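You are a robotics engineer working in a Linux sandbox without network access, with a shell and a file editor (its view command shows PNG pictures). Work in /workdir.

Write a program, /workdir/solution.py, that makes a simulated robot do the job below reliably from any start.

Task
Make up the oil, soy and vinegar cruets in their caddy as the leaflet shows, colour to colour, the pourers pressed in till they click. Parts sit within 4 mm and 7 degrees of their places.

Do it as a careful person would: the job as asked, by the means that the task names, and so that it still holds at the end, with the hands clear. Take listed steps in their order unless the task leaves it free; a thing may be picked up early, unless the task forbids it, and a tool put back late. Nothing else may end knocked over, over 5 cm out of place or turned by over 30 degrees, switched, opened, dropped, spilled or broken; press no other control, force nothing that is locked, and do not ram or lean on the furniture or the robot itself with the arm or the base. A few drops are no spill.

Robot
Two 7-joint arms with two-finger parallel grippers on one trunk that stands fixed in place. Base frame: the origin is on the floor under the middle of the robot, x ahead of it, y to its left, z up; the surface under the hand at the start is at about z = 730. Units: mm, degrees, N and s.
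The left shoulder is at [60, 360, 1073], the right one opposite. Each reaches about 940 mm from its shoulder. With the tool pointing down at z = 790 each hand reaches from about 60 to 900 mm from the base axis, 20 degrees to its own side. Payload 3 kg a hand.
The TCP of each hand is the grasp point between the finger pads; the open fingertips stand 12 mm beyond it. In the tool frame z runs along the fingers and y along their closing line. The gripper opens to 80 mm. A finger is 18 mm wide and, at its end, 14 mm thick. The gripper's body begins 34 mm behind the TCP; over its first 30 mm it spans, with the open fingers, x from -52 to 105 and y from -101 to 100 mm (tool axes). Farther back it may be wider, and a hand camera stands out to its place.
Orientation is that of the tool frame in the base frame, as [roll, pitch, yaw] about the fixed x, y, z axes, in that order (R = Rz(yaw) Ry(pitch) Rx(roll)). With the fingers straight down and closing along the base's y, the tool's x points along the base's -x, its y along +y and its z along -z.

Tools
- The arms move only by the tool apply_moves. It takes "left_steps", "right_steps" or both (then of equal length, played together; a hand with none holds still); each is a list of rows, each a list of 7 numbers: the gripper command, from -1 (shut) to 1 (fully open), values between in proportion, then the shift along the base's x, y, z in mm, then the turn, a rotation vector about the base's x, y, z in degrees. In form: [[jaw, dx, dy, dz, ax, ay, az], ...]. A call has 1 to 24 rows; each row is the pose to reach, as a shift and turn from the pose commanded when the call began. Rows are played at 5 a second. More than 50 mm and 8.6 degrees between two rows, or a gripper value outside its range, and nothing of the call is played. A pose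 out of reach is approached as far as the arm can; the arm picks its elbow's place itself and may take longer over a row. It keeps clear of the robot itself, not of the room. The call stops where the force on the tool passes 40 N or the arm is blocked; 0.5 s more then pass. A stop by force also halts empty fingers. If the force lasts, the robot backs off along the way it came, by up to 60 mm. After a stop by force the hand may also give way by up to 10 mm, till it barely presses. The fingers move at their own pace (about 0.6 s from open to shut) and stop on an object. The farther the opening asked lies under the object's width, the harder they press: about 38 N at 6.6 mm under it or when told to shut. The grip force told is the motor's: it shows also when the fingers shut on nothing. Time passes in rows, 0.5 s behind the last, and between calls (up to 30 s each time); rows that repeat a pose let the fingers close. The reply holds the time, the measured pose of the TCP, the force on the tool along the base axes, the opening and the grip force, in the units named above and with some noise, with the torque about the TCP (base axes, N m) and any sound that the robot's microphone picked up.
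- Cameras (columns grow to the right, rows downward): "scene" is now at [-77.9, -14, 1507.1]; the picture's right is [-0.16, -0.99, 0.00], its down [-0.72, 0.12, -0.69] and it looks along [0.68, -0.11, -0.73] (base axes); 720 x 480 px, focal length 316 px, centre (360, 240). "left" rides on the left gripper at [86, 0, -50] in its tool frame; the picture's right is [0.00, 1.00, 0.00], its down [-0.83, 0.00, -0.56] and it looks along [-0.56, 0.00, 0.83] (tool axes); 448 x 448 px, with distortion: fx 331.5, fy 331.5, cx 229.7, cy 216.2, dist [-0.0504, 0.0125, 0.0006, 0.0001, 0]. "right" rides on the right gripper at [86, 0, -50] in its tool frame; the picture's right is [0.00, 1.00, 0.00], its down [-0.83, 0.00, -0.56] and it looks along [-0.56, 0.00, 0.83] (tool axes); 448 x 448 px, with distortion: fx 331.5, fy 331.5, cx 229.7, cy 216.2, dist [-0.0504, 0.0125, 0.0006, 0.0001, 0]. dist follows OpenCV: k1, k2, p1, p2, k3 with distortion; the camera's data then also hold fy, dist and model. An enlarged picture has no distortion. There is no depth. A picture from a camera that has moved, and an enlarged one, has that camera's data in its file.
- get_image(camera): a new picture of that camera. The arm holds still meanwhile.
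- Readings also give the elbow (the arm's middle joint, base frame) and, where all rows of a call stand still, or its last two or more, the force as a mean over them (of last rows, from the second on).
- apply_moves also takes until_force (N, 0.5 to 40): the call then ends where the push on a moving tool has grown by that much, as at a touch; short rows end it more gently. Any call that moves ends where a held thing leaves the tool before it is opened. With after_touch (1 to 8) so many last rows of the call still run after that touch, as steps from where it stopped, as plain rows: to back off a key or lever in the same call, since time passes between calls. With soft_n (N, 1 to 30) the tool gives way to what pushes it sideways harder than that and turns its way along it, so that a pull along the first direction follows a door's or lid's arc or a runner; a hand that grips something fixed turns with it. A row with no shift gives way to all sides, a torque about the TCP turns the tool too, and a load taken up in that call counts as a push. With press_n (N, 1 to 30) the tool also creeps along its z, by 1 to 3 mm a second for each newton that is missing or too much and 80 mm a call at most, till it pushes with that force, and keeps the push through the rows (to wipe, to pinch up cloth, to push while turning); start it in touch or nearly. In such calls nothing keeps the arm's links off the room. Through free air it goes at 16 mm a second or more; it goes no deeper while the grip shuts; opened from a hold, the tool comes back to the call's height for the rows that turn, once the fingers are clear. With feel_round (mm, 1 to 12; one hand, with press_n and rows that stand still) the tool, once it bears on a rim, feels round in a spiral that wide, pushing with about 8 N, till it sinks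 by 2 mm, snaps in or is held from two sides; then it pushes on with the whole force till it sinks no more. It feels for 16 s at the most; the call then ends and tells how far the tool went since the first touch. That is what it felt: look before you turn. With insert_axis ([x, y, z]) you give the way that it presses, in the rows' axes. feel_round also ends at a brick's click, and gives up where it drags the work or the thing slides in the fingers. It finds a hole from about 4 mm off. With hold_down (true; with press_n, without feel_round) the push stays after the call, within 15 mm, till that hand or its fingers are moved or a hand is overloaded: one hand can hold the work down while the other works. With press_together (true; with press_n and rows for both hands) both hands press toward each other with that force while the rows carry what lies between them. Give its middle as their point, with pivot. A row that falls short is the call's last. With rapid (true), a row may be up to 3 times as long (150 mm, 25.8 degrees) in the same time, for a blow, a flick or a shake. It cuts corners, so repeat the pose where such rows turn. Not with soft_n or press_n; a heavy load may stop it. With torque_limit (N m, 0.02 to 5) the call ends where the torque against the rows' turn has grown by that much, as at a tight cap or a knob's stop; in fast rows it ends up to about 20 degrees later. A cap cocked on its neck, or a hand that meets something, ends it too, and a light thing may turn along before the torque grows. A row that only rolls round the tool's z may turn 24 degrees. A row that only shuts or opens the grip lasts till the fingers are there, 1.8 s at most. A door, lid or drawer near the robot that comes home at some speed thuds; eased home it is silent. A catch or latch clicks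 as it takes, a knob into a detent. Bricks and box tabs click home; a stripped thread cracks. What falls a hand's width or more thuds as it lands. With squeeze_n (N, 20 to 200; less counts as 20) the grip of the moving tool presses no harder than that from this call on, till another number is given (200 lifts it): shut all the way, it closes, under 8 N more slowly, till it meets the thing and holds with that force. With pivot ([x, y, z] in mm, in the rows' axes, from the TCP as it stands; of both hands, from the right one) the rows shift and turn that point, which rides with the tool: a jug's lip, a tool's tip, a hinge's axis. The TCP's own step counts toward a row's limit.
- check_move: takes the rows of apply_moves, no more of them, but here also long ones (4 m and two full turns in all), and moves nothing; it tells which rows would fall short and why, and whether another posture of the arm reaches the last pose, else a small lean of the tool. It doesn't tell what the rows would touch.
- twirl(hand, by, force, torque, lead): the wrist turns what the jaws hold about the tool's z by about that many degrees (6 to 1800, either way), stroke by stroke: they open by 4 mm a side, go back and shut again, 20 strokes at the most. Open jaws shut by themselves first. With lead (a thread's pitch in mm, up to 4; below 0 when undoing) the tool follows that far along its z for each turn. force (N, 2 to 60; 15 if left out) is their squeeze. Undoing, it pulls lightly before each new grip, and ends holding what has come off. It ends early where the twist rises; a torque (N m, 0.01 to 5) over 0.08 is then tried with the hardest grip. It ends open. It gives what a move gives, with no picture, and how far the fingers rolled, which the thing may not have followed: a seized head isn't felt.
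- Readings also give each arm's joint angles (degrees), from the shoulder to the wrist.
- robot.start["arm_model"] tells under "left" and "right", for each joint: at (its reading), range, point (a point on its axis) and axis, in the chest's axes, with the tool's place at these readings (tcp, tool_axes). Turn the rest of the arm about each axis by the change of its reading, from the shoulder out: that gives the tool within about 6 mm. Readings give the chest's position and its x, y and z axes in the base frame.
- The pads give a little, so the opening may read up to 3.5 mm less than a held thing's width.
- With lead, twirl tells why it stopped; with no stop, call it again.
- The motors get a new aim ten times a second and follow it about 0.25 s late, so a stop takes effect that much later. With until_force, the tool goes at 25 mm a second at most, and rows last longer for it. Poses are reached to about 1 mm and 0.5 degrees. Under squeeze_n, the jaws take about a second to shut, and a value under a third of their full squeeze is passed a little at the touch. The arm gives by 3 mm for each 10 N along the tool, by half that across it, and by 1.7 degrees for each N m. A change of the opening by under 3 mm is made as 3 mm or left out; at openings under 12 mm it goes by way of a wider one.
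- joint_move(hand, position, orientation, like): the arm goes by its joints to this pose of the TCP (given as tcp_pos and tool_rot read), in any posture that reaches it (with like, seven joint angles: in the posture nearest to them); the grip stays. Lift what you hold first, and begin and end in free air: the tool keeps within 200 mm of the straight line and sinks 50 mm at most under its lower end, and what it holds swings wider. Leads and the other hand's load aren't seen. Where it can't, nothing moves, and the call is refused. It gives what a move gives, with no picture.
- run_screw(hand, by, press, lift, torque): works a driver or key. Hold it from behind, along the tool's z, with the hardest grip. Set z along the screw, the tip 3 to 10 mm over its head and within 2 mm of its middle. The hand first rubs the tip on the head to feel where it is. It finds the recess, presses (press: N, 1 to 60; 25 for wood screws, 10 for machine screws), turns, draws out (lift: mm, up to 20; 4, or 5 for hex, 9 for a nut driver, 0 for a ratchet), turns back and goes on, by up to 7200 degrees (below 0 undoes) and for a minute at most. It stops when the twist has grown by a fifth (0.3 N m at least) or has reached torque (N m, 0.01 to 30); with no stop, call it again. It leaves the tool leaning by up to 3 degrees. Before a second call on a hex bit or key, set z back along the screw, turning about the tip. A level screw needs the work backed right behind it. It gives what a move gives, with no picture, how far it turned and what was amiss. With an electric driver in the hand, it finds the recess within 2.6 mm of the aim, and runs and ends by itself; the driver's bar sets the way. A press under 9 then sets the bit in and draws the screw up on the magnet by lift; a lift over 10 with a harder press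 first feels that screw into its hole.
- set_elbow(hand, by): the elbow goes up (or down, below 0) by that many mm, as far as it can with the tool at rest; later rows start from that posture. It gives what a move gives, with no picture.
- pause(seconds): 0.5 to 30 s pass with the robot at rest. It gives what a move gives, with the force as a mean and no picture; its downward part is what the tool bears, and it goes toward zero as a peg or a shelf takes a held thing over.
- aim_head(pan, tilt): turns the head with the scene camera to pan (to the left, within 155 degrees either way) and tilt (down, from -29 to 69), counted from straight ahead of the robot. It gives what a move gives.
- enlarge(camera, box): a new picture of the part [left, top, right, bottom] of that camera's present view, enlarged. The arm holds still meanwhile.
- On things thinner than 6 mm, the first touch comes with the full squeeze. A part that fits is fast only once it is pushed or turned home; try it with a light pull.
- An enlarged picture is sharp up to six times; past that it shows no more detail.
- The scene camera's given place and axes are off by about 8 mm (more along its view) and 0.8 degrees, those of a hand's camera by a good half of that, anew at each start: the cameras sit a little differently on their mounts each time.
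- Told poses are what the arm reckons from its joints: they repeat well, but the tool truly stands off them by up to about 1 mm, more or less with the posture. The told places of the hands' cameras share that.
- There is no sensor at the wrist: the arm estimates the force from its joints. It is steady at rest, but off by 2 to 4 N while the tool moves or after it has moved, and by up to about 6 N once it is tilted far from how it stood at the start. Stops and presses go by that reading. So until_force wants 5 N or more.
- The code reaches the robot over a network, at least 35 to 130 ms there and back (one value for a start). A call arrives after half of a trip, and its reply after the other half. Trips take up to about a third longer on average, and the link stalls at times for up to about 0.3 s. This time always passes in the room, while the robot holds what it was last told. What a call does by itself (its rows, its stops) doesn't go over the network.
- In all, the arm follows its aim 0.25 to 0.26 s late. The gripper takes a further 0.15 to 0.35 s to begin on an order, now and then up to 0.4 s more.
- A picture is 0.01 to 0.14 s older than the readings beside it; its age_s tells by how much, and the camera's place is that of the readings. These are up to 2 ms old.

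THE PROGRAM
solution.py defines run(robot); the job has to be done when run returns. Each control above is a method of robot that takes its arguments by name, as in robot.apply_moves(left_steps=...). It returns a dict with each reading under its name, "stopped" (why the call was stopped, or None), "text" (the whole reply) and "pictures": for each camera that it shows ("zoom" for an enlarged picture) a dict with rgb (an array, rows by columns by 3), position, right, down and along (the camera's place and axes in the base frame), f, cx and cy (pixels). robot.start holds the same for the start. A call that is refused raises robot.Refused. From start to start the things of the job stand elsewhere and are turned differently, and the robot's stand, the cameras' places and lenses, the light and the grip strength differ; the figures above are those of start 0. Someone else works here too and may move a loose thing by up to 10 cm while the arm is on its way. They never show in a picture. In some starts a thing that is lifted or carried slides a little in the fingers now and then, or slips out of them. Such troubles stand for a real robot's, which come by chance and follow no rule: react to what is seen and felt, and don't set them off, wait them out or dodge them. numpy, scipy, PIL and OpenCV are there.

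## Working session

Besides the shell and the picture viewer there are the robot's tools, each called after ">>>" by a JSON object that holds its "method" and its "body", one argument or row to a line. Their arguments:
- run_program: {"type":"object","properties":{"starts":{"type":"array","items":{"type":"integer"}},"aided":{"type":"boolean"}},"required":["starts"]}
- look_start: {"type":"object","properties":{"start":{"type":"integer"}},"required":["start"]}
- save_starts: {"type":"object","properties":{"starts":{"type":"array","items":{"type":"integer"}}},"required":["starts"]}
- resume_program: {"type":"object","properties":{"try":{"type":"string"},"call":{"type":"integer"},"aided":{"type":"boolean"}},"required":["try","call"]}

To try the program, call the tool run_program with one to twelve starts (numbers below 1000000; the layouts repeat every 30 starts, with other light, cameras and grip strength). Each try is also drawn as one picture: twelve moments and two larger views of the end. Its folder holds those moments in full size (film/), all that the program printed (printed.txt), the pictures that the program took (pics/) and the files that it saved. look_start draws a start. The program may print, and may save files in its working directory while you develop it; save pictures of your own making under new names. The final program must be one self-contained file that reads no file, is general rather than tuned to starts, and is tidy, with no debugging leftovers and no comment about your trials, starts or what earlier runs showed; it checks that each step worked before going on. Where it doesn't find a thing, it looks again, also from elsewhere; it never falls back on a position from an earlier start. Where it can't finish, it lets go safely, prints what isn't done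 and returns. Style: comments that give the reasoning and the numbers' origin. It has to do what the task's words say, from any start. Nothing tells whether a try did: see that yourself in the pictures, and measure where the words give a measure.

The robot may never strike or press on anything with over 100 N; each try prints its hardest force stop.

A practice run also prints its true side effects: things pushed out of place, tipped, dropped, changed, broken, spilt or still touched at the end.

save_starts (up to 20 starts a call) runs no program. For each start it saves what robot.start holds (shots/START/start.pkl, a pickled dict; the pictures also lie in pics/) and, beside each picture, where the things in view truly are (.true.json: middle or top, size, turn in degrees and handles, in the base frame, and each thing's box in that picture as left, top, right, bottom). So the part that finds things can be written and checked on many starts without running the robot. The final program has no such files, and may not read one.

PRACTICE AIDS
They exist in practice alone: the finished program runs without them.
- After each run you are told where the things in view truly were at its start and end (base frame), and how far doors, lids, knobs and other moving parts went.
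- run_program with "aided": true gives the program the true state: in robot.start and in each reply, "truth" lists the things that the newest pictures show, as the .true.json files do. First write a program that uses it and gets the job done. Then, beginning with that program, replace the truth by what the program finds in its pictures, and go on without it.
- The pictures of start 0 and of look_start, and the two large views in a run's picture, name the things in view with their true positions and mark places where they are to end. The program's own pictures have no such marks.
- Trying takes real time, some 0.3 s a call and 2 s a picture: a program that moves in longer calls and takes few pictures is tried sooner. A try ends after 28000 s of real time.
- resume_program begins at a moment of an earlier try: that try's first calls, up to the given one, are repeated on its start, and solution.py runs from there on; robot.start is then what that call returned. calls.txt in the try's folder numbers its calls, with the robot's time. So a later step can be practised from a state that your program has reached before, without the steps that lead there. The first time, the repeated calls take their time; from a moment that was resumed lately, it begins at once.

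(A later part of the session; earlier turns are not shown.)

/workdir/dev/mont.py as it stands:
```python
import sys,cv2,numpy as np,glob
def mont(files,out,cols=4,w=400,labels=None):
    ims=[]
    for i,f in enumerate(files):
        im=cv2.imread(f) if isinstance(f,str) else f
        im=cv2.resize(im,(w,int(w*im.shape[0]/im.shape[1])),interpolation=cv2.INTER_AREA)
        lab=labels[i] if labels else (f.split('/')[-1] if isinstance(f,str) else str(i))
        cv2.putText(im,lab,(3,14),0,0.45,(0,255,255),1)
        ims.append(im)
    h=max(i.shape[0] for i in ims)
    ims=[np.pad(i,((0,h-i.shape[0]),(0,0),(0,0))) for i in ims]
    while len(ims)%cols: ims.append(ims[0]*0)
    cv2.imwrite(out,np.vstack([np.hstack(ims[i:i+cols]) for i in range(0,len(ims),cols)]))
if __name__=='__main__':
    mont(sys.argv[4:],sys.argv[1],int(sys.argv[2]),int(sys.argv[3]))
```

```bash
cd /workdir && cat dev/src/a_shapes.py dev/src/d_body.py
```

```text
from collections import Counter, namedtuple
from functools import cache
from itertools import product

import cv2
import numpy as np
from scipy.spatial.transform import Rotation

UP = np.array([0.0, 0.0, 1.0])
DOWN = np.diag([-1.0, 1.0, -1.0])    # tool axes with the fingers down and the camera facing ahead
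TABLE = 730.0                        # height of the table top
FAR = 30.0                           # wider gaps than this make no difference to a plan


def unit(v):
    return v / np.maximum(np.linalg.norm(v, axis=-1, keepdims=True), 1e-12)


def turn(vector):
    """Rotation matrix of a rotation vector in degrees."""
    return Rotation.from_rotvec(vector, degrees=True).as_matrix()


def turn_of(matrix):
    return Rotation.from_matrix(matrix).as_rotvec(degrees=True)


def heading(yaw):
    yaw = np.radians(yaw)
    return np.stack([np.cos(yaw), np.sin(yaw), 0 * yaw], -1)


def angle(a, b):
    return np.degrees(np.arccos(np.clip(np.sum(unit(a) * unit(b), -1), -1, 1)))


def grid(*ranges):
    return np.stack(np.meshgrid(*ranges, indexing='ij'), -1).reshape(-1, len(ranges))


def span(half, step):
    return np.arange(-round(half / step), round(half / step) + 1) * float(step)


def across(axis):
    """Two unit vectors square to the axis and to each other."""
    a = unit(np.cross(axis, UP if abs(axis[2]) < 0.9 else [1.0, 0, 0]))
    return a, np.cross(axis, a)


# ---------------------------------------------------------------- the kit

CLEAR, GLASS, WHITE, STEEL, BLACK, COLOUR = range(6)    # paints, the most telling one last


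class Shape:
    """A turned part, as corners (radius, height over its foot, paint of the next stretch)."""

    def __init__(self, name, *corners):
        self.name = name
        self.r, self.h, paint = np.array(corners, float).T
        self.paint = paint[:-1].astype(int)
        self.length, self.radius = self.h.max(), self.r.max()
        rise = np.diff(self.h)
        self.rise = np.where(abs(rise) < 1e-3, 1e-3, rise)    # a flat face is a very blunt cone
        self.slope = np.diff(self.r) / self.rise
        # A table of distances from the part, over height and radius, in cells of 0.25 mm out to 100 mm.
        empty = np.ones((int(4 * self.length) + 800, int(4 * self.radius) + 400), np.uint8)
        cv2.fillPoly(empty, [np.round(4 * np.c_[self.r, self.h + 100]).astype(np.int32)], 0)
        self.distances = cv2.distanceTransform(empty, cv2.DIST_L2, cv2.DIST_MASK_PRECISE) / 4


# Outlines measured by fitting enlarged hand-camera pictures taken from many sides.
CRUET = Shape('cruet', (0, 0, GLASS), (23.5, 0, GLASS), (26, 2.5, GLASS), (26, 31.2, COLOUR), (26, 67.5, GLASS),
              (26, 74, GLASS), (13.2, 109, GLASS), (13.2, 116, GLASS), (17.5, 116, GLASS), (17.5, 119.5, GLASS),
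              (13.2, 119.5, GLASS), (13.2, 140, GLASS), (0, 140, GLASS))
# The top 8 mm of its neck once more, for aiming: the end face of the glass shows as a dark ring.
MOUTH = Shape('mouth', (13.2, 0, GLASS), (13.2, 7.8, BLACK), (10.6, 7.8, GLASS), (10.6, 0, GLASS))
RING = Shape('ring', (14.1, 1.3, COLOUR), (15.4, 0, COLOUR), (19.8, 0, COLOUR), (20.45, 0.65, COLOUR),
             (20.45, 11.35, COLOUR), (19.8, 12, COLOUR), (15.4, 12, COLOUR), (14.1, 10.7, COLOUR), (14.1, 1.3, COLOUR))
POURER = Shape('pourer', (0, 0, BLACK), (7.2, 0, BLACK), (9.2, 2.8, BLACK), (9.2, 18, COLOUR), (15.7, 18, COLOUR),
               (16.35, 18.7, COLOUR), (16.35, 29.3, COLOUR), (15.7, 30, COLOUR), (4.4, 30, STEEL), (4.4, 62, STEEL),
               (2.8, 64, STEEL), (0, 64, STEEL))
CAP = Shape('cap', (0, 0, BLACK), (7.9, 0, BLACK), (8.47, 0.6, BLACK), (8.47, 28.9, BLACK), (6.4, 31, BLACK),
            (0, 31, BLACK))
WELL = Shape('well', (33, 10, CLEAR), (33, 21.4, COLOUR), (33, 35, STEEL), (33, 38, STEEL), (31, 40, STEEL),
             (29.2, 40, STEEL), (26.7, 37.6, BLACK), (26.7, 14, BLACK), (0, 14, BLACK))
SLEEVE = Shape('sleeve', (15, 0, WHITE), (15, 19, WHITE), (10, 19, BLACK), (10, 0, BLACK), (0, 0, BLACK))
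PEG = Shape('peg', (4, 0, WHITE), (4, 12, WHITE), (0, 12, WHITE))


class Thing:
    """A shape at a place: foot is the middle of its lower end, axis points to its upper end."""

    def __init__(self, shape, colour, foot, axis=UP):
        self.shape, self.colour = shape, colour
        self.foot, self.axis = np.array(foot, float), unit(np.array(axis, float))
        self.size = np.hypot(shape.radius, shape.length / 2)

    def __str__(self):
        return f'{self.colour} {self.shape.name}'

    def at(self, height):
        return self.foot + np.multiply.outer(height, self.axis)

    @property
    def middle(self):
        return self.at(self.shape.length / 2)

    @property
    def tilt(self):
        return angle(self.axis, UP)

    def moved(self, shift=0.0, rotation=np.eye(3)):
        return Thing(self.shape, self.colour, rotation @ self.foot + shift, rotation @ self.axis)

    def distance(self, points):
        table, offsets = self.shape.distances, points - self.foot
        height = offsets @ self.axis
        radius = np.sqrt(np.maximum(np.einsum('...i,...i', offsets, offsets) - height ** 2, 0))
        return table[np.clip(4 * height + 400.5, 0, table.shape[0] - 1).astype(int),
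                     np.minimum(4 * radius + 0.5, table.shape[1] - 1).astype(int)]

    def cast(self, eye, rays):
        """Distance along each unit ray to the first hit (inf for a miss) and the paint there."""
        s = self.shape
        height, climb = (eye - self.foot) @ self.axis, (rays @ self.axis)[:, None]
        out, drift = eye - self.foot - height * self.axis, rays - climb * self.axis
        radius, growth = s.r[:-1] + s.slope * (height - s.h[:-1]), s.slope * climb
        a = (drift ** 2).sum(1)[:, None] - growth ** 2 + 1e-12
        b = (drift @ out)[:, None] - radius * growth
        square = b * b - a * (out @ out - radius ** 2)
        root = np.sqrt(np.maximum(square, 0))
        best = np.full(a.shape, np.inf)
        for t in ((root - b) / a, (-root - b) / a):
            share = (height + t * climb - s.h[:-1]) / s.rise
            best = np.where((square > 0) & (share >= 0) & (share <= 1) & (t > 0) & (t < best), t, best)
        far = best.min(1)
        return far, np.where(np.isfinite(far), s.paint[best.argmin(1)], CLEAR)

    def outline(self, eye, spacing):
        """Points where the eye sees two paints meet, with the direction across the sight line
        that leaves the more telling paint, that paint and the other one."""
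        s = self.shape
        a, b = across(self.axis)
        points, tangents = [], []
        for r, h in set(zip(s.r, s.h)):
            count = int(2 * np.pi * r / spacing)
            phi = (np.arange(count)[:, None] + 0.5) * 2 * np.pi / max(count, 1)
            points.append(self.at(h) + r * (np.cos(phi) * a + np.sin(phi) * b))
            tangents.append(np.cos(phi) * b - np.sin(phi) * a)
        local = np.array([a, b, self.axis]) @ (eye - self.foot)
        for r, h, rise, slope in zip(s.r, s.h, s.rise, s.slope):    # the two grazing lines of each cone
            grazing = (r + slope * (local[2] - h)) / max(np.hypot(*local[:2]), 1e-6)
            count = int(abs(rise) / spacing)
            if count and abs(grazing) < 1:
                up = (np.arange(count) + 0.5) * rise / count
                for phi in np.arctan2(local[1], local[0]) + np.array([-1, 1]) * np.arccos(grazing):
                    side = np.cos(phi) * a + np.sin(phi) * b
                    points.append(self.at(h + up) + np.outer(r + slope * up, side))
                    tangents.append(np.tile(self.axis + slope * side, (count, 1)))
        points = np.vstack(points)
        normals = unit(np.cross(points - eye, np.vstack(tangents)))
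        reach = np.linalg.norm(points - eye, axis=1)
        far, paint = self.cast(eye, unit(np.vstack([points - 0.04 * normals, points + 0.04 * normals]) - eye))
        (near, beyond), (one, other) = far.reshape(2, -1), paint.reshape(2, -1)
        keep = (one != other) & (np.minimum(near, beyond) > reach - 3.0)
        normals = np.where((one > other)[:, None], normals, -normals)
        return points[keep], normals[keep], np.maximum(one, other)[keep], np.minimum(one, other)[keep]


# ---------------------------------------------------------------- the robot's body
# A pose is six numbers: the TCP, the fingers' swing from straight down (a level rotation vector)
# and the yaw under that swing. The yaw is not wrapped, so a straight line between two poses
# never winds the wrist through its stop.

def tool_of(pose):
    return turn(pose[..., 3:] * [1, 1, 0]) @ turn(pose[..., 3:] * UP) @ DOWN


def pose_of(tcp, tool, near_yaw):
    fingers = tool[..., 2]
    swing = unit(np.cross(-UP, fingers)) * angle(-UP, fingers)[..., None]
    flat = turn(-swing) @ tool
    yaw = np.degrees(np.arctan2(-flat[..., 1, 0], -flat[..., 0, 0]))
    return np.concatenate([tcp, swing + np.multiply.outer((yaw - near_yaw + 180) % 360 - 180 + near_yaw, UP)], -1)


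def tilt_of(pose):
    return np.linalg.norm(pose[..., 3:5], axis=-1)


def shifted(pose, shift):
    return pose + np.r_[shift, 0, 0, 0]


def line(poses, step, turn_step):
    """The way through the poses, cut into steps; the first pose is left out."""
    legs = []
    for a, b in zip(poses, poses[1:]):
        count = max(np.linalg.norm(b[:3] - a[:3]) / step, (tilt_of(b - a) + abs(b[5] - a[5])) / turn_step, 1)
        legs.append(np.linspace(a, b, int(np.ceil(count)) + 1)[1:])
    return np.vstack(legs)


class Arm:
    """The arm's kinematics. Like the robot, it follows the tool with the least motion of its joints."""

    def __init__(self, side, start):
        model, origin, chest = start['arm_model'][side], start['chest position'], np.array(start['chest axes'])
        self.zero, self.limits = np.array(model['at']), np.array(model['range'])
        self.points, self.axes = model['point'] @ chest + origin, model['axis'] @ chest
        self.tcp, self.tool = model['tcp'] @ chest + origin, (model['tool_axes'] @ chest).T
        self.shoulder = self.points[0]
        self.side = np.sign(self.shoulder[1])

    def bearing(self, point):
        return np.degrees(np.arctan2(point[..., 1] - self.shoulder[1], point[..., 0] - self.shoulder[0]))

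    def pose(self, tcp, tool):
        """The pose, with the yaw that lies in the last joint's range (its middle is 45 degrees off)."""
        return pose_of(tcp, tool, self.bearing(tcp) - 45 * self.side)

    def within(self, poses):
        """Whether the wrist's centre, 207 mm behind the TCP and 88 mm off the tool's axis, is within 706 mm
        of the shoulder; the arm at full stretch has 719."""
        fingers = tool_of(poses)[:, :, 2]
        out = poses[:, :3] - 207 * fingers - self.shoulder
        return np.hypot(np.linalg.norm(np.cross(out, fingers), axis=1) - 88, (out * fingers).sum(1)) < 706

    def raised(self, pose, level):
        """Two corners of a way up to that level: straight up as far as the arm reaches, then drawn in."""
        rise = max(level - pose[2], 0)
        upright = pose + np.outer(np.linspace(rise, 0, 40), np.r_[UP, 0, 0, 0])
        inward = shifted(pose, rise * UP) - np.outer(np.arange(0, 200, 5), np.r_[heading(self.bearing(pose)), 0, 0, 0])
        return [upright[np.r_[self.within(upright)[:-1], True].argmax()], inward[self.within(inward).argmax()]]

    def chain(self, joints):
        """For each posture: the joints' points and axes, the TCP and the tool's axes."""
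        rotation, shift = np.tile(np.eye(3), (len(joints), 1, 1)), np.zeros((len(joints), 3))
        points, axes = [], []
        for point, axis, change in zip(self.points, self.axes, (joints - self.zero).T):
            points.append(rotation @ point + shift)
            axes.append(rotation @ axis)
            rotation = rotation @ turn(np.outer(change, axis))
            shift = points[-1] - rotation @ point
        return np.stack(points, 1), np.stack(axes, 1), rotation @ self.tcp + shift, rotation @ self.tool

    def follow(self, joints, ways):
        """Runs the ways (steps by ways by 6) from a posture. Gives the postures along them and how many
        degrees each way leaves to the nearest joint stop (below 0 where it is out of reach)."""
        joints, postures = np.tile(joints, (ways.shape[1], 1)), []
        for poses in [*ways, ways[-1], ways[-1], ways[-1]]:
            points, axes, tcp, tool = self.chain(joints)
            # Lengths count in units of 300 mm, which makes them comparable to radians.
            miss = np.c_[(poses[:, :3] - tcp) / 300, np.radians(turn_of(tool_of(poses) @ tool.transpose(0, 2, 1)))]
            jacobian = np.concatenate([np.cross(axes, tcp[:, None] - points) / 300, axes], 2)
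            square = jacobian.transpose(0, 2, 1) @ jacobian + 0.002 * np.eye(6)
            joints = joints + np.degrees(jacobian @ np.linalg.solve(square, miss[..., None]))[..., 0]
            postures.append(joints)
        postures = np.array(postures[:len(ways) - 1] + postures[-1:])
        low, high = self.limits.T.copy()
        low[3] = 27    # with the elbow there the arm is at full stretch
        spare = np.minimum(postures - low, high - postures).min((0, 2))
        return postures, np.where(np.linalg.norm(miss, axis=1) < 0.004, spare, -99)

    def balls(self, joints):
        """Centres and radii of balls that cover the forearm and the wrist, for each posture."""
        points, _, tcp, tool = self.chain(joints)
        forearm = np.linspace(points[:, 3], points[:, 5], 9, axis=1)
        wrist = tcp[:, None] - np.array([150, 175, 200, 225, 255])[:, None] * tool[:, None, :, 2]
        return np.concatenate([forearm, wrist], 1), np.r_[np.full(9, 66.0), np.full(5, 50.0)]


def skin(low, high, spacing):
    points = grid(*(np.linspace(a, b, int(np.ceil((b - a) / spacing)) + 1) for a, b in zip(low, high)))
    return points[((points == low) | (points == high)).any(1)]


# The gripper's body with the wrist's bulge, the box on one side of it, the camera and its stalk on the
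# other, and the flange; measured with the other hand's camera, in the tool frame.
HAND_SKIN = np.vstack([skin((-21, -103, -62), (21, 103, -34), 8), skin((-21, -103, -142), (21, 103, -62), 20),
                       skin((-52, -17, -84), (-21, 17, -46), 9), skin((74, -14, -86), (97, 14, -51), 9),
                       skin((97, -14, -86), (110, 14, -62), 9), skin((21, -8, -102), (74, 8, -70), 16),
                       skin((-45, -36, -140), (45, 36, -110), 18)])


@cache
def hand_points(shut, opened):
    """Points on the hand, with its fingers anywhere between two openings."""
    boxes = np.stack([finger_boxes(shut), finger_boxes(opened)])
    return np.vstack([HAND_SKIN, *(skin(low, high, 5) for low, high in zip(boxes.min(0)[:, 0], boxes.max(0)[:, 1]))])


class Block:
    """A box in the room, given by two opposite corners in a frame at origin with these axes (rows)."""

    def __init__(self, origin, axes, low, high):
        self.axes, self.half = np.array(axes), (np.array(high) - low) / 2
        self.middle, self.size = origin + (low + self.half) @ self.axes, np.linalg.norm(self.half)

    def distance(self, points):
        offsets = points - self.middle
        out = np.array([abs(offsets @ axis) - half for axis, half in zip(self.axes, self.half)])
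        return np.linalg.norm(np.maximum(out, 0), axis=0) + np.minimum(out.max(0), 0)


def gaps(points, radii, solids):
    """For each set of balls (sets by balls by 3), its gap to each solid; at most FAR."""
    result = np.full((len(points), len(solids)), FAR)
    columns = points.transpose(0, 2, 1).copy()
    low, high = columns.min(2) - np.max(radii), columns.max(2) + np.max(radii)
    for s, solid in enumerate(solids):
        near = np.linalg.norm(np.clip(solid.middle, low, high) - solid.middle, axis=1) < solid.size + FAR
        if near.any():
            result[near, s] = np.minimum((solid.distance(points[near]) - radii).min(1), FAR)
    return result


def hand_gaps(arm, poses, postures, shut, opened, solids):
    """For each pose, the gap between the robot and each solid."""
    points = poses[:, None, :3] + hand_points(shut, opened) @ tool_of(poses).transpose(0, 2, 1)
    return np.minimum(gaps(points, 0.0, solids), gaps(*arm.balls(postures), solids))
```

```bash
cd /workdir && cat dev/src/b_view.py dev/src/c_find.py
```

```text
# ---------------------------------------------------------------- pictures

def finger_boxes(width):
    """The fingers as boxes (lower and upper corner, tool frame), measured with the other hand's camera."""
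    boxes = []
    for inner, outer, half, back, front in ((0, 15, 9, -8, 12), (6, 21, 10, -15, -6), (11, 26.5, 10.5, -36, -14)):
        boxes.append([[-half, width / 2 + inner, back], [half, width / 2 + outer, front]])
        boxes.append([[-half, -width / 2 - outer, back], [half, -width / 2 - inner, front]])
    return np.array(boxes, float)


def camera_of(picture):
    axes = Rotation.from_matrix([picture[k] for k in ('right', 'down', 'along')]).as_matrix()
    return np.array(picture['position'], float), axes, picture['f'], np.array([picture['cx'], picture['cy']]) - 0.5


class Mount:
    """A hand camera as it is told to sit in the tool frame, and the shift and turn (in the camera's own
    axes) by which it is found to be off that."""

    def __init__(self, picture, tcp, tool):
        eye, axes, self.f, self.centre = camera_of(picture)
        self.eye, self.axes, self.size = (eye - tcp) @ tool, axes @ tool, np.array(picture['rgb'].shape[1::-1])
        self.shift, self.turn = np.zeros(3), np.zeros(3)
        self.gain = np.ones(3, np.float32)    # undoes the cast of the lamps and of the sensor


class View:
    """What a hand camera sees from a pose; with a picture, that picture freed of its distortion."""

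    def __init__(self, mount, tcp, tool, width, held=None, picture=None):
        self.mount, self.tcp, self.tool, self.width = mount, tcp, tool, width
        self.held = [held] if held else []
        if picture is None:
            self.told_eye, self.told_axes = tcp + tool @ mount.eye, mount.axes @ tool.T
            self.f, self.centre, self.size = mount.f, mount.centre, mount.size
            return
        self.told_eye, self.told_axes, self.f, self.centre = camera_of(picture)
        self.raw = np.ascontiguousarray(picture['rgb'], np.uint8)
        self.size = np.array(self.raw.shape[1::-1])
        if 'dist' in picture:
            lens = np.array([[self.f, 0, self.centre[0]], [0, picture['fy'], self.centre[1]], [0, 0, 1]])
            plain = lens.copy()
            plain[1, 1] = self.f
            maps = cv2.initUndistortRectifyMap(lens, np.array(picture['dist'], float), None, plain,
                                               self.raw.shape[1::-1], cv2.CV_32FC1)
            self.raw = cv2.remap(self.raw, *maps, cv2.INTER_CUBIC, borderMode=cv2.BORDER_REPLICATE)

    @property
    def rgb(self):
        return self.raw * self.mount.gain

    @property
    def eye(self):
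        return self.told_eye + self.mount.shift @ self.told_axes

    @property
    def axes(self):
        return turn(self.mount.turn).T @ self.told_axes

    def project(self, points):
        local = (points - self.eye) @ self.axes.T
        return self.centre + self.f * local[..., :2] / np.maximum(local[..., 2:], 1.0)

    def rays(self, pixels):
        flat = (pixels - self.centre) / self.f
        return unit(np.concatenate([flat, np.ones_like(flat[..., :1])], -1) @ self.axes)

    def on_level(self, pixels, z):
        rays = self.rays(pixels)
        return self.eye + rays * (z - self.eye[2]) / np.minimum(rays[..., 2:], -1e-3)

    def scale(self, point):
        """Millimetres a pixel, at the point."""
        return max((point - self.eye) @ self.axes[2], 1.0) / self.f

    def sample(self, image, pixels):
        shape = pixels.shape[:-1]
        flat = pixels.reshape(shape[0], -1, 2).astype(np.float32)
        values = cv2.remap(image, flat, None, cv2.INTER_LINEAR, borderMode=cv2.BORDER_REPLICATE)
        return values.reshape(shape + image.shape[2:])

    def shows(self, points, things=(), margin=2.0):
        """Which points are in the frame and hidden neither by the fingers nor by one of the things."""
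        eye = self.eye
        pixels = self.project(points)
        seen = ((pixels > 3) & (pixels < self.size - 4)).all(1)
        reach = np.linalg.norm(points - eye, axis=1)
        rays = (points - eye) / reach[:, None]
        start, slopes = (eye - self.tcp) @ self.tool, rays @ self.tool + 1e-9
        for low, high in finger_boxes(self.width):
            ends = (np.array([low - margin, high + margin]) - start)[:, None] / slopes
            enter, leave = ends.min(0).max(1), ends.max(0).min(1)
            seen &= (enter > leave) | (enter > reach)
        for thing in things:
            offset = thing.middle - eye
            if (np.linalg.norm(np.cross(rays, offset), axis=1) < thing.shape.radius + thing.shape.length / 2).any():
                seen &= thing.cast(eye, rays)[0] > reach - 1.0
        return seen


def tint(rgb, colour):
    """How far pixels lean to a paint, from log ratios, which shade and exposure leave alone.
    The kit's paints come to about 0.8; bamboo, grey and black to 0 or less, the amber glass to 0.15."""
    r, g, b = np.moveaxis(np.log(rgb + 10.0), -1, 0)
    if colour == 'red':
        return 1.2 * (r - g - 0.35)
    if colour == 'green':
        return 1.4 * np.minimum(g - r, g - b + 0.2)
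    return 1.5 * (b - g)


def contrast(inner, outer, paint, other, colour):
    """0 to 1: how much the colours on the two sides of an edge look like the two paints."""
    darker = np.log((outer.max(-1) + 8.0) / (inner.max(-1) + 8.0))
    paint, other = (p.reshape((-1,) + (1,) * (darker.ndim - 1)) for p in (paint, other))
    score = np.linalg.norm(outer - inner, axis=-1) / (0.25 * np.linalg.norm(outer + inner, axis=-1) / 2 + 8.0)
    score = np.where(paint == BLACK, (darker - 0.15) / 0.5, score)
    if colour != 'black':
        within, without = tint(inner, colour), tint(outer, colour)
        lean = np.minimum(within - without, within) / 0.35
        # Through the glass the label's far side shows dimmer, and the oil's glass is itself reddish.
        lean = np.where(other == GLASS, np.minimum(within / 0.35, np.maximum(lean, -darker / 0.4)), lean)
        score = np.where(paint == COLOUR, lean, score)
    return np.clip(score, 0, 1)


def find_edges(view, thing, reach, others=()):
    """Looks across the thing's outline, up to reach mm either way, for the picture's own edges.
    Gives the outline's points and normals, the offsets found (mm), their weights and the paints."""
    scale = view.scale(thing.middle)
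    points, normals, paint, other = thing.outline(view.eye, max(thing.shape.radius / 12, 1.2 * scale))
    if len(points):
        keep = view.shows(points, others)
        points, normals, paint, other = points[keep], normals[keep], paint[keep], other[keep]
    if not len(points):
        return points, normals, np.zeros(0), np.zeros(0), paint
    step = max(0.5 * scale, reach / 24)
    side = max(2, int(round(max(1.5 * scale, 0.4) / step)))    # the paints are read just past the blur
    count = int(np.ceil(reach / step))
    offsets = np.arange(-count - side, count + side + 1) * step
    along = np.cross(normals, unit(points - view.eye)) * max(0.6 * scale, 0.25)
    line = points[:, None] + offsets[:, None] * normals[:, None]
    image = cv2.GaussianBlur(view.rgb, (0, 0), max(0.5, 0.6 * step / scale))
    colours = sum(view.sample(image, view.project(line + k * along[:, None])) for k in (-1, 0, 1)) / 3
    fits = contrast(colours[:, :-2 * side], colours[:, 2 * side:], paint, other, thing.colour)
    sharp = np.linalg.norm(colours[:, 2:] - colours[:, :-2], axis=-1)[:, side - 1:colours.shape[1] - side - 1]
    offsets = offsets[side:-side]
    rows = np.arange(len(points))
    peak = np.pad((sharp[:, 1:-1] >= sharp[:, :-2]) & (sharp[:, 1:-1] >= sharp[:, 2:]), ((0, 0), (1, 1)))
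    merit = peak * fits * sharp ** 0.3 * np.exp(-(offsets / reach) ** 2)
    best = np.clip(merit.argmax(1), 1, len(offsets) - 2)
    before, top, after = (sharp[rows, best + k] for k in (-1, 0, 1))
    between = np.clip(0.5 * (after - before) / np.maximum(2 * top - before - after, 1e-6), -0.5, 0.5)
    return points, normals, offsets[best] + between * step, fits[rows, best] * peak[rows, best], paint


def closeness(thing, views, others=()):
    """0 to 1: how exactly the views' edges follow the thing's outline, to within about half a pixel."""
    marks = []
    for view in views:
        _, _, offsets, weights, _ = find_edges(view, thing, 2.0, others)
        marks += list(weights * np.exp(-(offsets / (0.2 + 0.5 * view.scale(thing.middle))) ** 2))
    return np.mean(marks) if marks else 0.0


TRUST = np.array([0, 0.3, 0.5, 0.3, 1.0, 1.0])    # by paint: glass and steel mirror their surroundings


def fit(things, views, reaches=(4, 2, 1), others=(), priors=None, mount=None, slack=0.3):
    """Moves the things, and the camera's mount if given, till their outlines lie on the views' edges.
    priors holds, for each thing, rows (direction, lever, target, sigma) that draw its point at height
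    lever to target along direction. Each view may slide by about slack mm, as told poses do.
    Gives for each thing the share of its outline that was found."""
    first_view = 6 * len(things) + 6
    slides = np.zeros((len(views), 3))
    total = first_view + slides.size
    for reach in np.repeat(reaches, 2):
        blocks = []
        for v, view in enumerate(views):
            for t, thing in enumerate(things):
                hiding = [*others, *things[:t], *things[t + 1:], *view.held]
                scale = view.scale(thing.middle)
                points, normals, offsets, weights, paint = find_edges(
                    view, thing.moved(slides[v]), max(reach, 1.5 * scale), hiding)
                rows = np.zeros((len(points), total))
                rows[:, 6 * t:6 * t + 6] = np.hstack([normals, np.cross(points - thing.middle, normals)])
                rows[:, first_view + 3 * v:first_view + 3 * v + 3] = normals
                if view.mount is mount:
                    rows[:, first_view - 6:first_view] = -np.hstack(
                        [normals @ view.axes.T, np.cross(points - view.eye, normals) @ view.axes.T])
                sigma = np.full(len(points), 0.25 + 0.6 * scale)
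                blocks.append((rows, offsets, weights, TRUST[paint], sigma, np.full(len(points), t)))
        rows, offsets, weights, trust, sigma, owner = (np.concatenate(part) for part in zip(*blocks))
        # Light damping keeps what the outlines leave open; a mount is off by some 4 mm and 0.4 degrees.
        damping = np.r_[np.tile([0.02] * 3 + [12.0] * 3, len(things)), [1 / 4 ** 2] * 3, [np.radians(0.4) ** -2] * 3,
                        np.full(slides.size, slack ** -2)]
        matrix, vector = np.diag(damping), np.zeros(total)
        vector[first_view:] = -damping[first_view:] * slides.ravel()
        if mount:
            vector[first_view - 6:first_view] = -damping[first_view - 6:first_view] * np.r_[
                mount.shift, np.radians(mount.turn)]
        for t, thing in enumerate(things):
            for direction, lever, target, spread in (priors[t] if priors else ()):
                row = np.zeros(total)
                row[6 * t:6 * t + 6] = np.r_[direction, np.cross(thing.at(lever) - thing.middle, direction)]
                matrix += np.outer(row, row) / spread ** 2
                vector += row * (target - thing.at(lever) @ direction) / spread ** 2
        change = np.zeros(total)
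        for share in (1.0, 0.5, 0.3, 0.2):
            agree = 1 / (1 + ((offsets - rows @ change) / np.maximum(share * reach, 0.8 * sigma)) ** 2) ** 2
            weighted = rows.T * (weights * trust * agree / sigma ** 2)
            change = np.linalg.solve(matrix + weighted @ rows, vector + weighted @ offsets)
        for t, thing in enumerate(things):
            middle = thing.middle + change[6 * t:6 * t + 3]
            thing.axis = turn(np.degrees(change[6 * t + 3:6 * t + 6])) @ thing.axis
            thing.foot = middle - thing.axis * thing.shape.length / 2
        slides += change[first_view:].reshape(-1, 3)
        if mount:
            mount.shift = mount.shift + change[first_view - 6:first_view - 3]
            mount.turn = mount.turn + np.degrees(change[first_view - 3:first_view])
    found = weights * trust * (abs(offsets - rows @ change) < 1.5 * sigma)
    return [found[owner == t].sum() / max(trust[owner == t].sum(), 15.0) for t in range(len(things))]


# ---------------------------------------------------------------- finding things

COLOURS = ('red', 'green', 'blue')
BOARD_TOP = TABLE + 12
BOARD_HALF = np.array([170.0, 400.0])
# For each shape: the height of its painted band, the least and most area (mm2) that it shows,
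# and how far the middle of that patch may lie from the band's own.
MARKS = {CRUET: (49.3, 250, 6000, 27), RING: (6, 150, 2600, 10), POURER: (24, 100, 2000, 8), CAP: (15.5, 90, 1500, 10),
         WELL: (28, 60, 2500, 40)}


def rest_poses(shape):
    """The ways a shape comes to rest: its axis, and the height of its band over what it lies on."""
    poses = [(UP, MARKS[shape][0])]
    if shape in (CRUET, POURER, CAP):
        poses += [(heading(yaw), shape.radius) for yaw in range(0, 360 if shape is POURER else 180, 15)]
    if shape is POURER:    # tipped onto its stopper
        poses += [(unit(heading(yaw) + 0.47 * UP), 17.5) for yaw in range(0, 360, 30)]
    if shape is RING:      # half off the board
        poses += [(unit(UP + 0.5 * heading(yaw)), 14) for yaw in range(0, 360, 90)]
    return poses


def patches(view, colour):
    """Middles and pixel counts of the picture's patches of a colour."""
    rgb = cv2.GaussianBlur(view.rgb, (0, 0), 0.8)
    if colour == 'black':
        # Dark against the surroundings: a closing of about 45 mm wipes a cap out, and leaves shadows.
        size = int(45 * view.f / max(view.eye[2] - TABLE, 100)) | 1
        light = rgb.max(-1) + 8
        mask = light < 0.55 * cv2.morphologyEx(light, cv2.MORPH_CLOSE, np.ones((size, size), np.uint8))
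        mask &= np.max([tint(rgb, c) for c in COLOURS], 0) < 0.35
        mask = cv2.morphologyEx(mask.astype(np.uint8), cv2.MORPH_OPEN, np.ones((size // 8 | 1,) * 2, np.uint8))
    else:
        mask = cv2.morphologyEx((tint(rgb, colour) > 0.3).astype(np.uint8), cv2.MORPH_CLOSE, np.ones((3, 3), np.uint8))
    _, _, stats, middles = cv2.connectedComponentsWithStats(mask)
    return zip(middles[1:], stats[1:, cv2.CC_STAT_AREA])


def match(thing, views, shifts, others=()):
    """For each shift of the thing, 0 to 1: how well the painted edges of its outline meet the views.
    One view alone gives two thirds at most, so that agreement between views wins.
    Also gives how many whole views of it there were."""
    total, weight = np.zeros(len(shifts)), 0.0
    for view in views:
        if (abs(view.project(thing.middle) - view.size / 2) > 0.6 * view.size).any():
            continue
        if thing.shape is CRUET and abs(unit(thing.middle - view.eye) @ thing.axis) > 0.9:
            continue    # seen end on, the label mirrors its surroundings and shows no colour
        points, normals, paint, other = thing.outline(view.eye, thing.shape.radius / 5)
        painted = paint >= BLACK
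        if painted.sum() < 8:
            continue
        keep = painted & view.shows(points, [*others, *view.held])
        if keep.sum() < 0.3 * painted.sum():
            continue
        moves = view.project(thing.middle + shifts) - view.project(thing.middle)
        image = view.rgb
        side = max(1.7 * view.scale(thing.middle), 3.0 if thing.shape is CRUET else 1.8) * normals[keep]
        inner, outer = (view.sample(image, view.project(points[keep] + k * side)[:, None] + moves) for k in (-1, 1))
        total += contrast(inner, outer, paint[keep], other[keep], thing.colour).sum(0) / painted.sum()
        weight += keep.sum() / painted.sum()
    return total / (weight + 0.5), weight


def search(shape, colour, views, known, allowed, levels=(TABLE, BOARD_TOP)):
    """Places where the views show such a thing, as (score, thing), the best first.
    Patches that a known thing explains are passed over, and so are places that allowed() rejects."""
    band, least, most, play = MARKS[shape]
    near = grid(span(play, max(2, play / 10)), span(play, max(2, play / 10)), [0])
    close = grid(span(6, 2), span(6, 2), span(4, 4))
    found = []
    for view in views:
        for pixel, count in patches(view, colour):
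            spot, ray = view.on_level(pixel, BOARD_TOP + 12), view.rays(pixel[None])
            if not (least < count * view.scale(spot) ** 2 < most and view.shows(spot[None])[0]):
                continue
            if any(t.cast(view.eye, ray)[1][0] == (BLACK if colour == 'black' else COLOUR) and
                   colour in ('black', t.colour) for t in known):
                continue
            if any(score > 0.5 and np.linalg.norm(np.cross(t.at(band) - view.eye, ray[0])) < play + 2
                   for score, t in found):
                continue
            poses = []
            for axis, height in rest_poses(shape):
                spot = view.on_level(pixel, np.mean(levels) + height)
                if allowed(spot):
                    thing = Thing(shape, colour, spot - band * axis, axis)
                    scores = match(thing, [view], near)[0]
                    poses.append((scores.max() + 0.05 * (axis is UP), height, thing.moved(near[scores.argmax()])))
            options = []
            for score, height, thing in sorted(poses, key=lambda pose: -pose[0])[:3]:
                sight = thing.at(band) - view.eye
                for level in levels if score > 0.2 else ():
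                    option = thing.moved(sight * (level + height - thing.at(band)[2]) / sight[2])
                    scores = match(option, views, close, known)[0]
                    options.append((scores.max(), option.moved(close[scores.argmax()])))
            if options:
                found.append(max(options, key=lambda option: option[0]))
    best = []
    for score, thing in sorted(found, key=lambda option: -option[0]):
        if all(np.linalg.norm(thing.at(band) - t.at(band)) > 1.7 * shape.radius for _, t in best):
            best.append((score, thing))
    return best


def flipped(thing):
    """The same thing end for end, about its painted band."""
    band = MARKS[thing.shape][0]
    return Thing(thing.shape, thing.colour, thing.at(2 * band), -thing.axis)


def best_layout(score, views, start, stages):
    """Coarse-to-fine search for the (x, y, yaw) of a flat layout; stages are (half ranges, steps)."""
    best = np.array(start, float)
    for halves, steps in stages:
        trials = best + grid(*map(span, halves, steps))
        ahead, left = heading(trials[:, 2])[:, None], heading(trials[:, 2] + 90)[:, None]

        def place(local):
            return trials[:, None] * [1, 1, 0] + local[:, :1] * ahead + local[:, 1:2] * left + local[:, 2:] * UP

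        best = trials[sum(score(view, place) for view in views).argmax()]
    return best


def read(view, image, points):
    """The image's values at points, and whether these lie in the frame and clear of the fingers."""
    pixels = view.project(points)
    seen = ((pixels > 0) & (pixels < view.size - 1)).all(-1)
    seen &= (pixels[..., 1] < 0.68 * view.size[1]) | (abs(pixels[..., 0] / view.size[0] - 0.5) < 0.23)
    return view.sample(image, pixels), seen


def balance(mount, views):
    """Sets the camera's gains so that the bare table before the board, which is grey, looks it."""
    strip = grid(np.arange(390, 471, 20), span(300, 20), [TABLE])[None]
    samples = [read(view, view.raw, strip) for view in views if view.mount is mount]
    grey = np.median(np.vstack([values[seen] for values, seen in samples]), axis=0)
    mount.gain = np.float32(grey.mean() / grey)


def find_board(views, guess):
    """The board's (x, y, yaw): its outline is where yellow bamboo gives way to the grey table."""
    rim = np.array([[x, y, BOARD_TOP] for x in (-170, 170) for y in span(380, 40)] +
                   [[x, y, BOARD_TOP] for x in span(150, 20) for y in (-400, 400)], float)
    outward = np.c_[np.sign(rim[:, :2]) * (abs(rim[:, :2]) == BOARD_HALF), np.zeros(len(rim))]

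    def score(view, place):
        yellow = cv2.GaussianBlur(np.log((view.rgb[..., 1] + 10.0) / (view.rgb[..., 2] + 10.0)), (0, 0), 1.0)
        yellow = yellow.astype(np.float32)
        shown = (((view.eye - guess * [1, 1, 0] - rim) * outward).sum(1) > 0)[:, None]    # its sides are bamboo too
        edge, total = rim - shown * (BOARD_TOP - TABLE) * UP, 0
        for gap in (2.5, 12):    # the wide gap draws the coarse search in, the narrow one sets the edge
            (inner, seen), (outer, also) = (read(view, yellow, place(edge + k * gap * outward)) for k in (-1, 1))
            total = total + (np.clip(inner - outer, -0.3, 0.3) * seen * also).sum(1)
        return total

    return best_layout(score, views, guess, [((100, 100, 6), (10, 10, 1.5)), ((10, 10, 1.2), (2, 2, 0.3)),
                                             ((1.5, 1.5, 0.2), (0.5, 0.5, 0.1))])


LEAFLET_LEAN = np.array([np.sin(np.radians(28)), 0, np.cos(np.radians(28))])    # up its face


def find_leaflet(views, board):
    """The (x, y, yaw) of the leaflet's lower edge, from its three large cruets and its view from above."""
    marks = {}    # measured on its face: to the left of the middle, and up from the table
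    for colour, left, up, disc in zip(COLOURS, (64, 24, -15), (83, 77, 72), (-81, -125, -171)):
        spots = np.vstack([grid([left - 4, left + 4], up + np.array([-20, -7, 7, 28])), [disc, 68] + grid([-5, 5], [-5, 5])])
        marks[colour] = TABLE * UP + spots[:, :1] * [0, 1, 0] + spots[:, 1:] * LEAFLET_LEAN

    def score(view, place):
        rgb = cv2.GaussianBlur(view.rgb, (0, 0), 2.0)
        return sum(np.multiply(*read(view, np.clip(tint(rgb, colour), 0, 0.5), place(points))).sum(1)
                   for colour, points in marks.items())

    behind = np.r_[board[:2] + (BOARD_HALF[0] + 40) * heading(board[2])[:2], board[2]]
    return best_layout(score, views, behind, [((60, 560, 10), (10, 10, 5)), ((10, 10, 4), (2, 2, 1))])
```

```bash
cd /workdir && for s in 14 28 8; do echo "== $s"; grep -n -B4 -A3 "Setback" runs/024_start$s/printed.txt | cut -c1-190; done
```

```text
== 14
75-  DBG in (2, 0) True height 138.6
76-  DBG gauge 0.80 [0.   0.11 0.03] 0.0
77-  DBG in (-2, 0) True height 141.5
78-  DBG gauge 0.78 [-0.02  0.21 -0.07] 0.0
79:Setback: the red ring does not go in
80-  DBG gauge 0.90 [-0.03 -0.31 -0.21] 0.1
81-  DBG put [437.89 -80.   730.  ] [0. 0. 1.] [451.25 -70.66 744.03  -0.23   1.49 -44.78] True [ 0.15 -0.14  2.27]
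82-  DBG inspect red ring 0.99 [439.04 -82.37 736.  ] [-0.  0.  1.] moved [ 1.15 -2.37 -0.  ]
--
164-  DBG put [ 437.89 -160.    730.  ] [0. 0. 1.] [ 440.51 -155.47  788.15  -69.2    39.94   60.  ] False [-0.31  0.47  0.85]
165-  DBG inspect blue pourer 0.75 [ 436.42 -160.21  762.01] [-0.  0.  1.] moved [-1.47 -0.21  0.01]
166-DBG blue pourer: seat left cost 0.8 (43, 8.8, 0, 0, 0) 24.8 lean 0 [ 436.42 -160.21  775.01   -0.     -0.01  -60.  ]
167-  DBG hover 0.01 [-0.01  0.01 -0.  ]
168:Setback: the blue pourer is not under the fingers
169-  DBG inspect blue pourer 0.03 [ 437.36 -160.25  762.  ] [-0.  0.  1.] moved [ 0.94 -0.05 -0.01]
170-  DBG found blue pourer 0.72 [ 424. -230.  746.] tilt 90
171-  DBG inspect blue pourer 0.78 [ 423.87 -229.75  746.36] [0.15 0.99 0.  ] moved [ 0.38 -0.14  0.  ]
--
235-  DBG gauge 0.78 [-0.05 -0.41 -0.21] 0.0
236-  DBG gauge 0.80 [0.02 0.31 0.16] 0.0
237-  DBG aim 0.64 [-0.13  0.36  0.04]
238-  DBG spread 1.2 6.7 height 59.5
239:Setback: the left hand did not get where it was sent (None)
240-  DBG verify black cap [0.57 0.99 0.99 0.99 0.99 0.99] [ 0.05 -0.59 19.61] tilt 1.6
241-  DBG press 14 19.4 None
242-  DBG press 22 0.4 None
== 28
108-  DBG in (2, 0) True height 137.8
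109-  DBG gauge 0.90 [0.01 0.4  0.03] 0.0
110-  DBG in (-2, 0) True height 141.2
111-  DBG gauge 0.92 [ 0.03 -0.33  0.07] 0.0
112:Setback: the green ring does not go in
113-  DBG gauge 0.99 [ 0.44 -0.02  2.25] 1.3
114-  DBG put [390.33 160.   730.  ] [0. 0. 1.] [376.75 169.79 747.38  -0.02  -1.3   59.91] False [0.15 0.41 0.92]
115-  DBG inspect green ring 1.00 [391.58 161.49 736.  ] [-0.  0.  1.] moved [1.25 1.49 0.  ]
--
125-DBG blue ring: seat right cost 4.4 (14.5, 9.6, 0, 0, 15.65) 17.0 lean 0 [ 521.42 -615.53  758.51   -0.     -0.    -30.  ]
126-  DBG hover 0.98 [-0.49 -0.06  0.02]
127-  DBG width 8.0 33.7 9.6
128-  DBG gauge 0.98 [-0.04 -0.37 -0.13] 0.0
129:Setback: the blue ring cannot be put down as it is held
130-  DBG gauge 1.00 [ 0.97 -0.09  0.68] 0.4
131-  DBG put [440.33 -80.   730.  ] [0. 0. 1.] [454.04 -86.59 746.37  -0.11  -0.05  60.2 ] False [ 0.56  0.29 -0.57]
132-  DBG inspect blue ring 1.00 [441.18 -79.74 736.01] [-0.  0.  1.] moved [0.84 0.26 0.01]
--
149-DBG red pourer: seat right cost 0.7 (43, 8.8, 0, 0, 0) 24.8 lean 0 [441.24  79.02 775.01  -0.    -0.    45.  ]
150-  DBG hover 0.83 [-0.95 -0.62  0.06]
151-  DBG width 9.1 34.1 8.8
152-  DBG gauge 0.91 [ 0.03 -1.04  0.09] 0.1
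153:Setback: the red pourer has slipped out of the fingers
154-  DBG found red pourer 0.77 [404.  57. 746.] tilt 90
155-  DBG inspect red pourer 0.77 [404.45  56.57 746.36] [-0.95  0.3   0.  ] moved [ 0.37 -0.35  0.01]
156-DBG red pourer: move right cost 5.8 (52, 8.8, 0.6, 0, 0) 24.8 lean 80 [385.06  62.71 751.63  -3.02  -9.53 -17.58]
--
175-  DBG put [440.33  80.   730.  ] [0. 0. 1.] [439.16  84.34 773.56 -67.47 -18.28 105.16] False [-0.06 -0.24  1.04]
176-  DBG inspect green pourer 0.74 [441.71  79.3  762.01] [-0.  0.  1.] moved [ 1.38 -0.7   0.01]
177-DBG green pourer: seat right cost 0.7 (43, 8.8, 0, 0, 0) 24.8 lean 0 [441.71  79.3  775.01  -0.    -0.    75.  ]
178-  DBG hover 0.02 [0.67 0.12 0.  ]
179:Setback: the green pourer is not under the fingers
180-  DBG inspect green pourer 0.01 [442.36  78.31 762.  ] [-0.  0.  1.] moved [ 0.65 -0.99 -0.01]
181-  DBG found green pourer 0.69 [462. 135. 762.] tilt 0
182-  DBG inspect green pourer 0.73 [461.45 134.98 762.01] [-0.  0.  1.] moved [-0.44  0.48  0.01]
183-DBG green pourer: seat right cost 0.4 (43, 8.8, 0, 0, 0) 24.8 lean 0 [461.45 134.98 775.01  -0.    -0.    45.  ]
184-  DBG hover 0.85 [-0.89 -0.92  0.02]
185-  DBG width 8.9 33.6 8.8
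186-  DBG gauge 0.91 [-0.06 -0.79 -0.11] 0.2
187:Setback: the green pourer has slipped out of the fingers
188-  DBG inspect blue pourer 0.70 [ 731.09 -549.35  758.35] [-0.75  0.66  0.  ] moved [-1.13  0.57 -0.02]
189-DBG blue pourer: move right cost 9.5 (52, 8.8, 0.6, 0, 0) 16.2 lean 80 [ 715.8  -535.93  763.62   -6.59   -7.52  -41.27]
190-  DBG hover 0.68 [ 0.15 -0.16  0.05]
== 8
173-  DBG gauge 0.91 [-0.    0.23  0.12] 0.0
174-  DBG gauge 0.59 [-0.02 -0.05 -0.09] 0.0
175-  DBG aim 0.62 [-0.82 -0.34  0.04]
176-  DBG spread 1.0 4.6 height 61.5
177:Setback: the left hand did not get where it was sent (None)
178-  DBG verify black cap [0.41 0.41 0.91 0.91 0.91 0.91] [ 0.37  0.36 19.9 ] tilt 1.1
179-  DBG press 14 -0.1 None
180-  DBG verify black cap [0.96 0.96 0.96 0.96 0.72 0.5 ] [1.11 0.89 0.19] tilt 0.3
```

```bash
cd /workdir && head -60 runs/024_start12/printed.txt | cut -c1-190; cat dev/calls.py; cat dev/pic.py; cat dev/snaplib.py
```

```text
DBG board [672.56  30.66  -0.06] leaflet [ 172.   -302.23    1.  ] wells [653.35 118.61 742.02] [653.05  30.53 742.  ] [652.77 -57.59 741.98]
  DBG found red ring 0.89 [543.  24. 748.] tilt 0
  DBG found green ring 0.88 [ 508. -237.  748.] tilt 0
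  DBG found blue ring 0.89 [ 575. -277.  748.] tilt 0
  DBG found red pourer 0.81 [795. 105. 758.] tilt 90
  DBG found green pourer 0.82 [ 757. -204.  758.] tilt 90
  DBG found blue pourer 0.78 [ 654. -316.  758.] tilt 90
  DBG found red cruet 0.73 [682. 359. 812.] tilt 0
  DBG found green cruet 0.53 [785. 280. 812.] tilt 0
  DBG found blue cruet 0.63 [518. -58. 804.] tilt 0
  DBG found black cap 0.91 [ 769. -287.  758.] tilt 0
  DBG found black cap 0.90 [ 764. -323.  758.] tilt 0
  DBG found black cap 0.68 [864. 108. 738.] tilt 90
  DBG flip 1.00 0.837 [ 0. -0.  1.] 1.00 0.661 [ 0.  0. -1.]
  DBG flip 0.99 0.821 [0. 0. 1.] 0.99 0.651 [ 0. -0. -1.]
  DBG flip 0.75 0.628 [ 1.   0.1 -0. ] 0.74 0.649 [-1.  -0.1  0. ]
DBG early red pourer [793.07 104.91 758.35] 4.5 12.3
  DBG inspect red pourer 0.80 [791.81 106.01 758.35] [-0.56 -0.83  0.  ] moved [-1.25  1.1   0.01]
DBG red pourer: move left cost 4.8 (43, 8.8, 0, 0, 0) 24.8 lean 70 [785.24  96.35 763.53  16.54 -11.25  55.78]
  DBG hover 0.81 [ 0.56 -1.07  0.01]
  DBG width 8.1 27.0 8.8
  DBG gauge 0.42 [0.17 0.   3.71] 21.2
  DBG gauge 0.41 [-2.82  0.01  1.04] 0.0
  DBG put [387.56 160.   730.  ] [0. 0. 1.] [391.76 157.6  773.29  34.76  60.64 -29.82] True [0.34 0.1  3.71]
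DBG early green pourer [ 757.94 -205.15  758.34] 4.2 4.2
DBG early blue pourer [ 654.65 -316.32  758.34] 7.3 7.3
DBG early black cap [ 768.35 -287.28  757.49] 2.0 2.0
DBG early black cap [ 763.28 -323.21  757.49] 1.9 1.9
DBG early black cap [863.13 108.67 735.34] None None
  DBG flip 0.51 0.334 [-1. -0.  0.] 0.48 0.281 [ 1.   0.1 -0. ]
  DBG inspect black cap 0.51 [860.32 109.37 738.47] [-1.   -0.05  0.  ] moved [-2.81  0.7   3.13]
  DBG found black cap 0.52 [861. 111. 738.] tilt 90
  DBG flip 0.92 0.800 [ 0. -0.  1.] 0.92 0.186 [ 0. -0. -1.]
  DBG inspect black cap 0.92 [ 768.59 -286.07  757.5 ] [ 0. -0.  1.] moved [0.24 1.2  0.01]
  DBG gone green pourer [ 757.94 -205.15  758.34]
  DBG found green pourer 0.72 [ 749. -201.  758.] tilt 90
DBG black cap: move right cost 2.1 (22, 17, 0, 14.4, 0) 33.0 lean 0 [ 768.59 -286.07  766.      0.      0.    -60.  ]
  DBG hover 0.92 [-0.06  0.54 -0.06]
  DBG width 15.4 4.2 17
  DBG gauge 0.91 [-0.07  0.4  -0.2 ] 0.0
  DBG gauge 0.31 [-0.07 -0.36 -0.26] 0.0
  DBG put [437.56  80.   730.  ] [0. 0. 1.] [437.44  79.71 753.7   -0.03   0.02  59.8 ] False [0.26 0.69 0.2 ]
  DBG inspect red cruet 0.83 [681.41 357.86 812.  ] [0. 0. 1.] moved [-0.46 -0.06 -0.  ]
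  DBG found black cap 0.49 [863. 109. 738.] tilt 90
DBG red cruet: seat left cost 0.2 (132, 26.4, 0, 0, 0) 42.4 lean 0 [681.41 357.87 876.    -0.     0.    -0.  ]
  DBG hover 0.74 [-0.25 -0.36 -0.  ]
  DBG width 26.7 27.4 26.4
  DBG gauge 0.59 [-0.4   0.4  -0.06] 0.3
  DBG gauge 0.69 [ 0.4  -0.08  0.05] 0.3
  DBG aim 0.84 [-1.27  0.   -0.  ]
  DBG in (0, 0) False height 13.9
  DBG after 0.83 [0.15 0.42 1.89] tilt 0.2
  DBG inspect green cruet 0.63 [783.53 279.48 811.99] [-0.  0.  1.] moved [-0.54 -0.42 -0.01]
  DBG found black cap 0.61 [862. 108. 738.] tilt 90
DBG green cruet: seat left cost 0.2 (132, 26.4, 0, 0, 0) 42.4 lean 0 [783.53 279.49 875.99  -0.    -0.01   0.  ]
  DBG hover 0.50 [-0.43 -0.4   0.  ]
  DBG width 26.4 27.0 26.4
  DBG gauge 0.39 [-0.19  0.3  -0.03] 0.2
  DBG gauge 0.44 [0.12 0.09 0.01] 0.1
  DBG aim 0.75 [-1.06  0.19 -0.  ]
# python3 dev/calls.py RUNDIR first last : compact list of the calls
import pickle,sys,glob,numpy as np
np.set_printoptions(precision=1,suppress=True,linewidth=200)
log=pickle.load(open(glob.glob(f'/workdir/runs/{sys.argv[1]}*')[0]+'/spy.pkl','rb'))
def row(i):
    name,kw,o=log[i]
    if name!='apply_moves': return f'{i} {name} {kw.get("camera","")}'
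    h='left' if 'left_steps' in kw else 'right'; r=np.array(kw[h+'_steps'])
    return f"{i} {h[0]} n{len(r)} j{(r[-1,0]+1)*40:.1f} d{r[-1,1:4]} uf{kw.get('until_force','')} -> {np.array(o[h+'_tcp_pos'])} w{o[h+'_width']} g{o[h+'_grip_force']} F{np.array(o[h+'_wrist_force'])} {(o['stopped'] or '')[:30]} {o.get('heard') or ''}"
if __name__=='__main__':
    for i in range(int(sys.argv[2]),min(int(sys.argv[3])+1,len(log))): print(row(i))
# python3 dev/pic.py RUN cols w call call ... : the pictures of these calls (spy numbering)
import glob,cv2,sys,os,pickle
sys.path.insert(0,'/workdir/dev')
from mont import mont
d=glob.glob(f'/workdir/runs/{sys.argv[1]}*')[0]
log=pickle.load(open(d+'/spy.pkl','rb'))
files=sorted((f for f in glob.glob(d+'/pics/*.png') if not os.path.basename(f).startswith('000')),key=lambda f:int(os.path.basename(f).split('_')[0]))
idx=[i for i,(n,k,o) in enumerate(log) if i and o['pictures'] for _ in o['pictures']]
m=dict(zip(idx,files))
mont([m[int(a)] for a in sys.argv[4:]],'/tmp/m.png',int(sys.argv[2]),int(sys.argv[3]))
class _P(pickle.Pickler):
    def persistent_id(s,o):
        if isinstance(o,Shape): return o.name.upper()
        if isinstance(o,Replay): return 'robot'
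        if o is UP: return 'UP'
class _U(pickle.Unpickler):
    def persistent_load(s,p): return None if p=='robot' else globals()[p]
def save(job,f): _P(open(f,'wb')).dump(job)
def load(f): return _U(open(f,'rb')).load()
```

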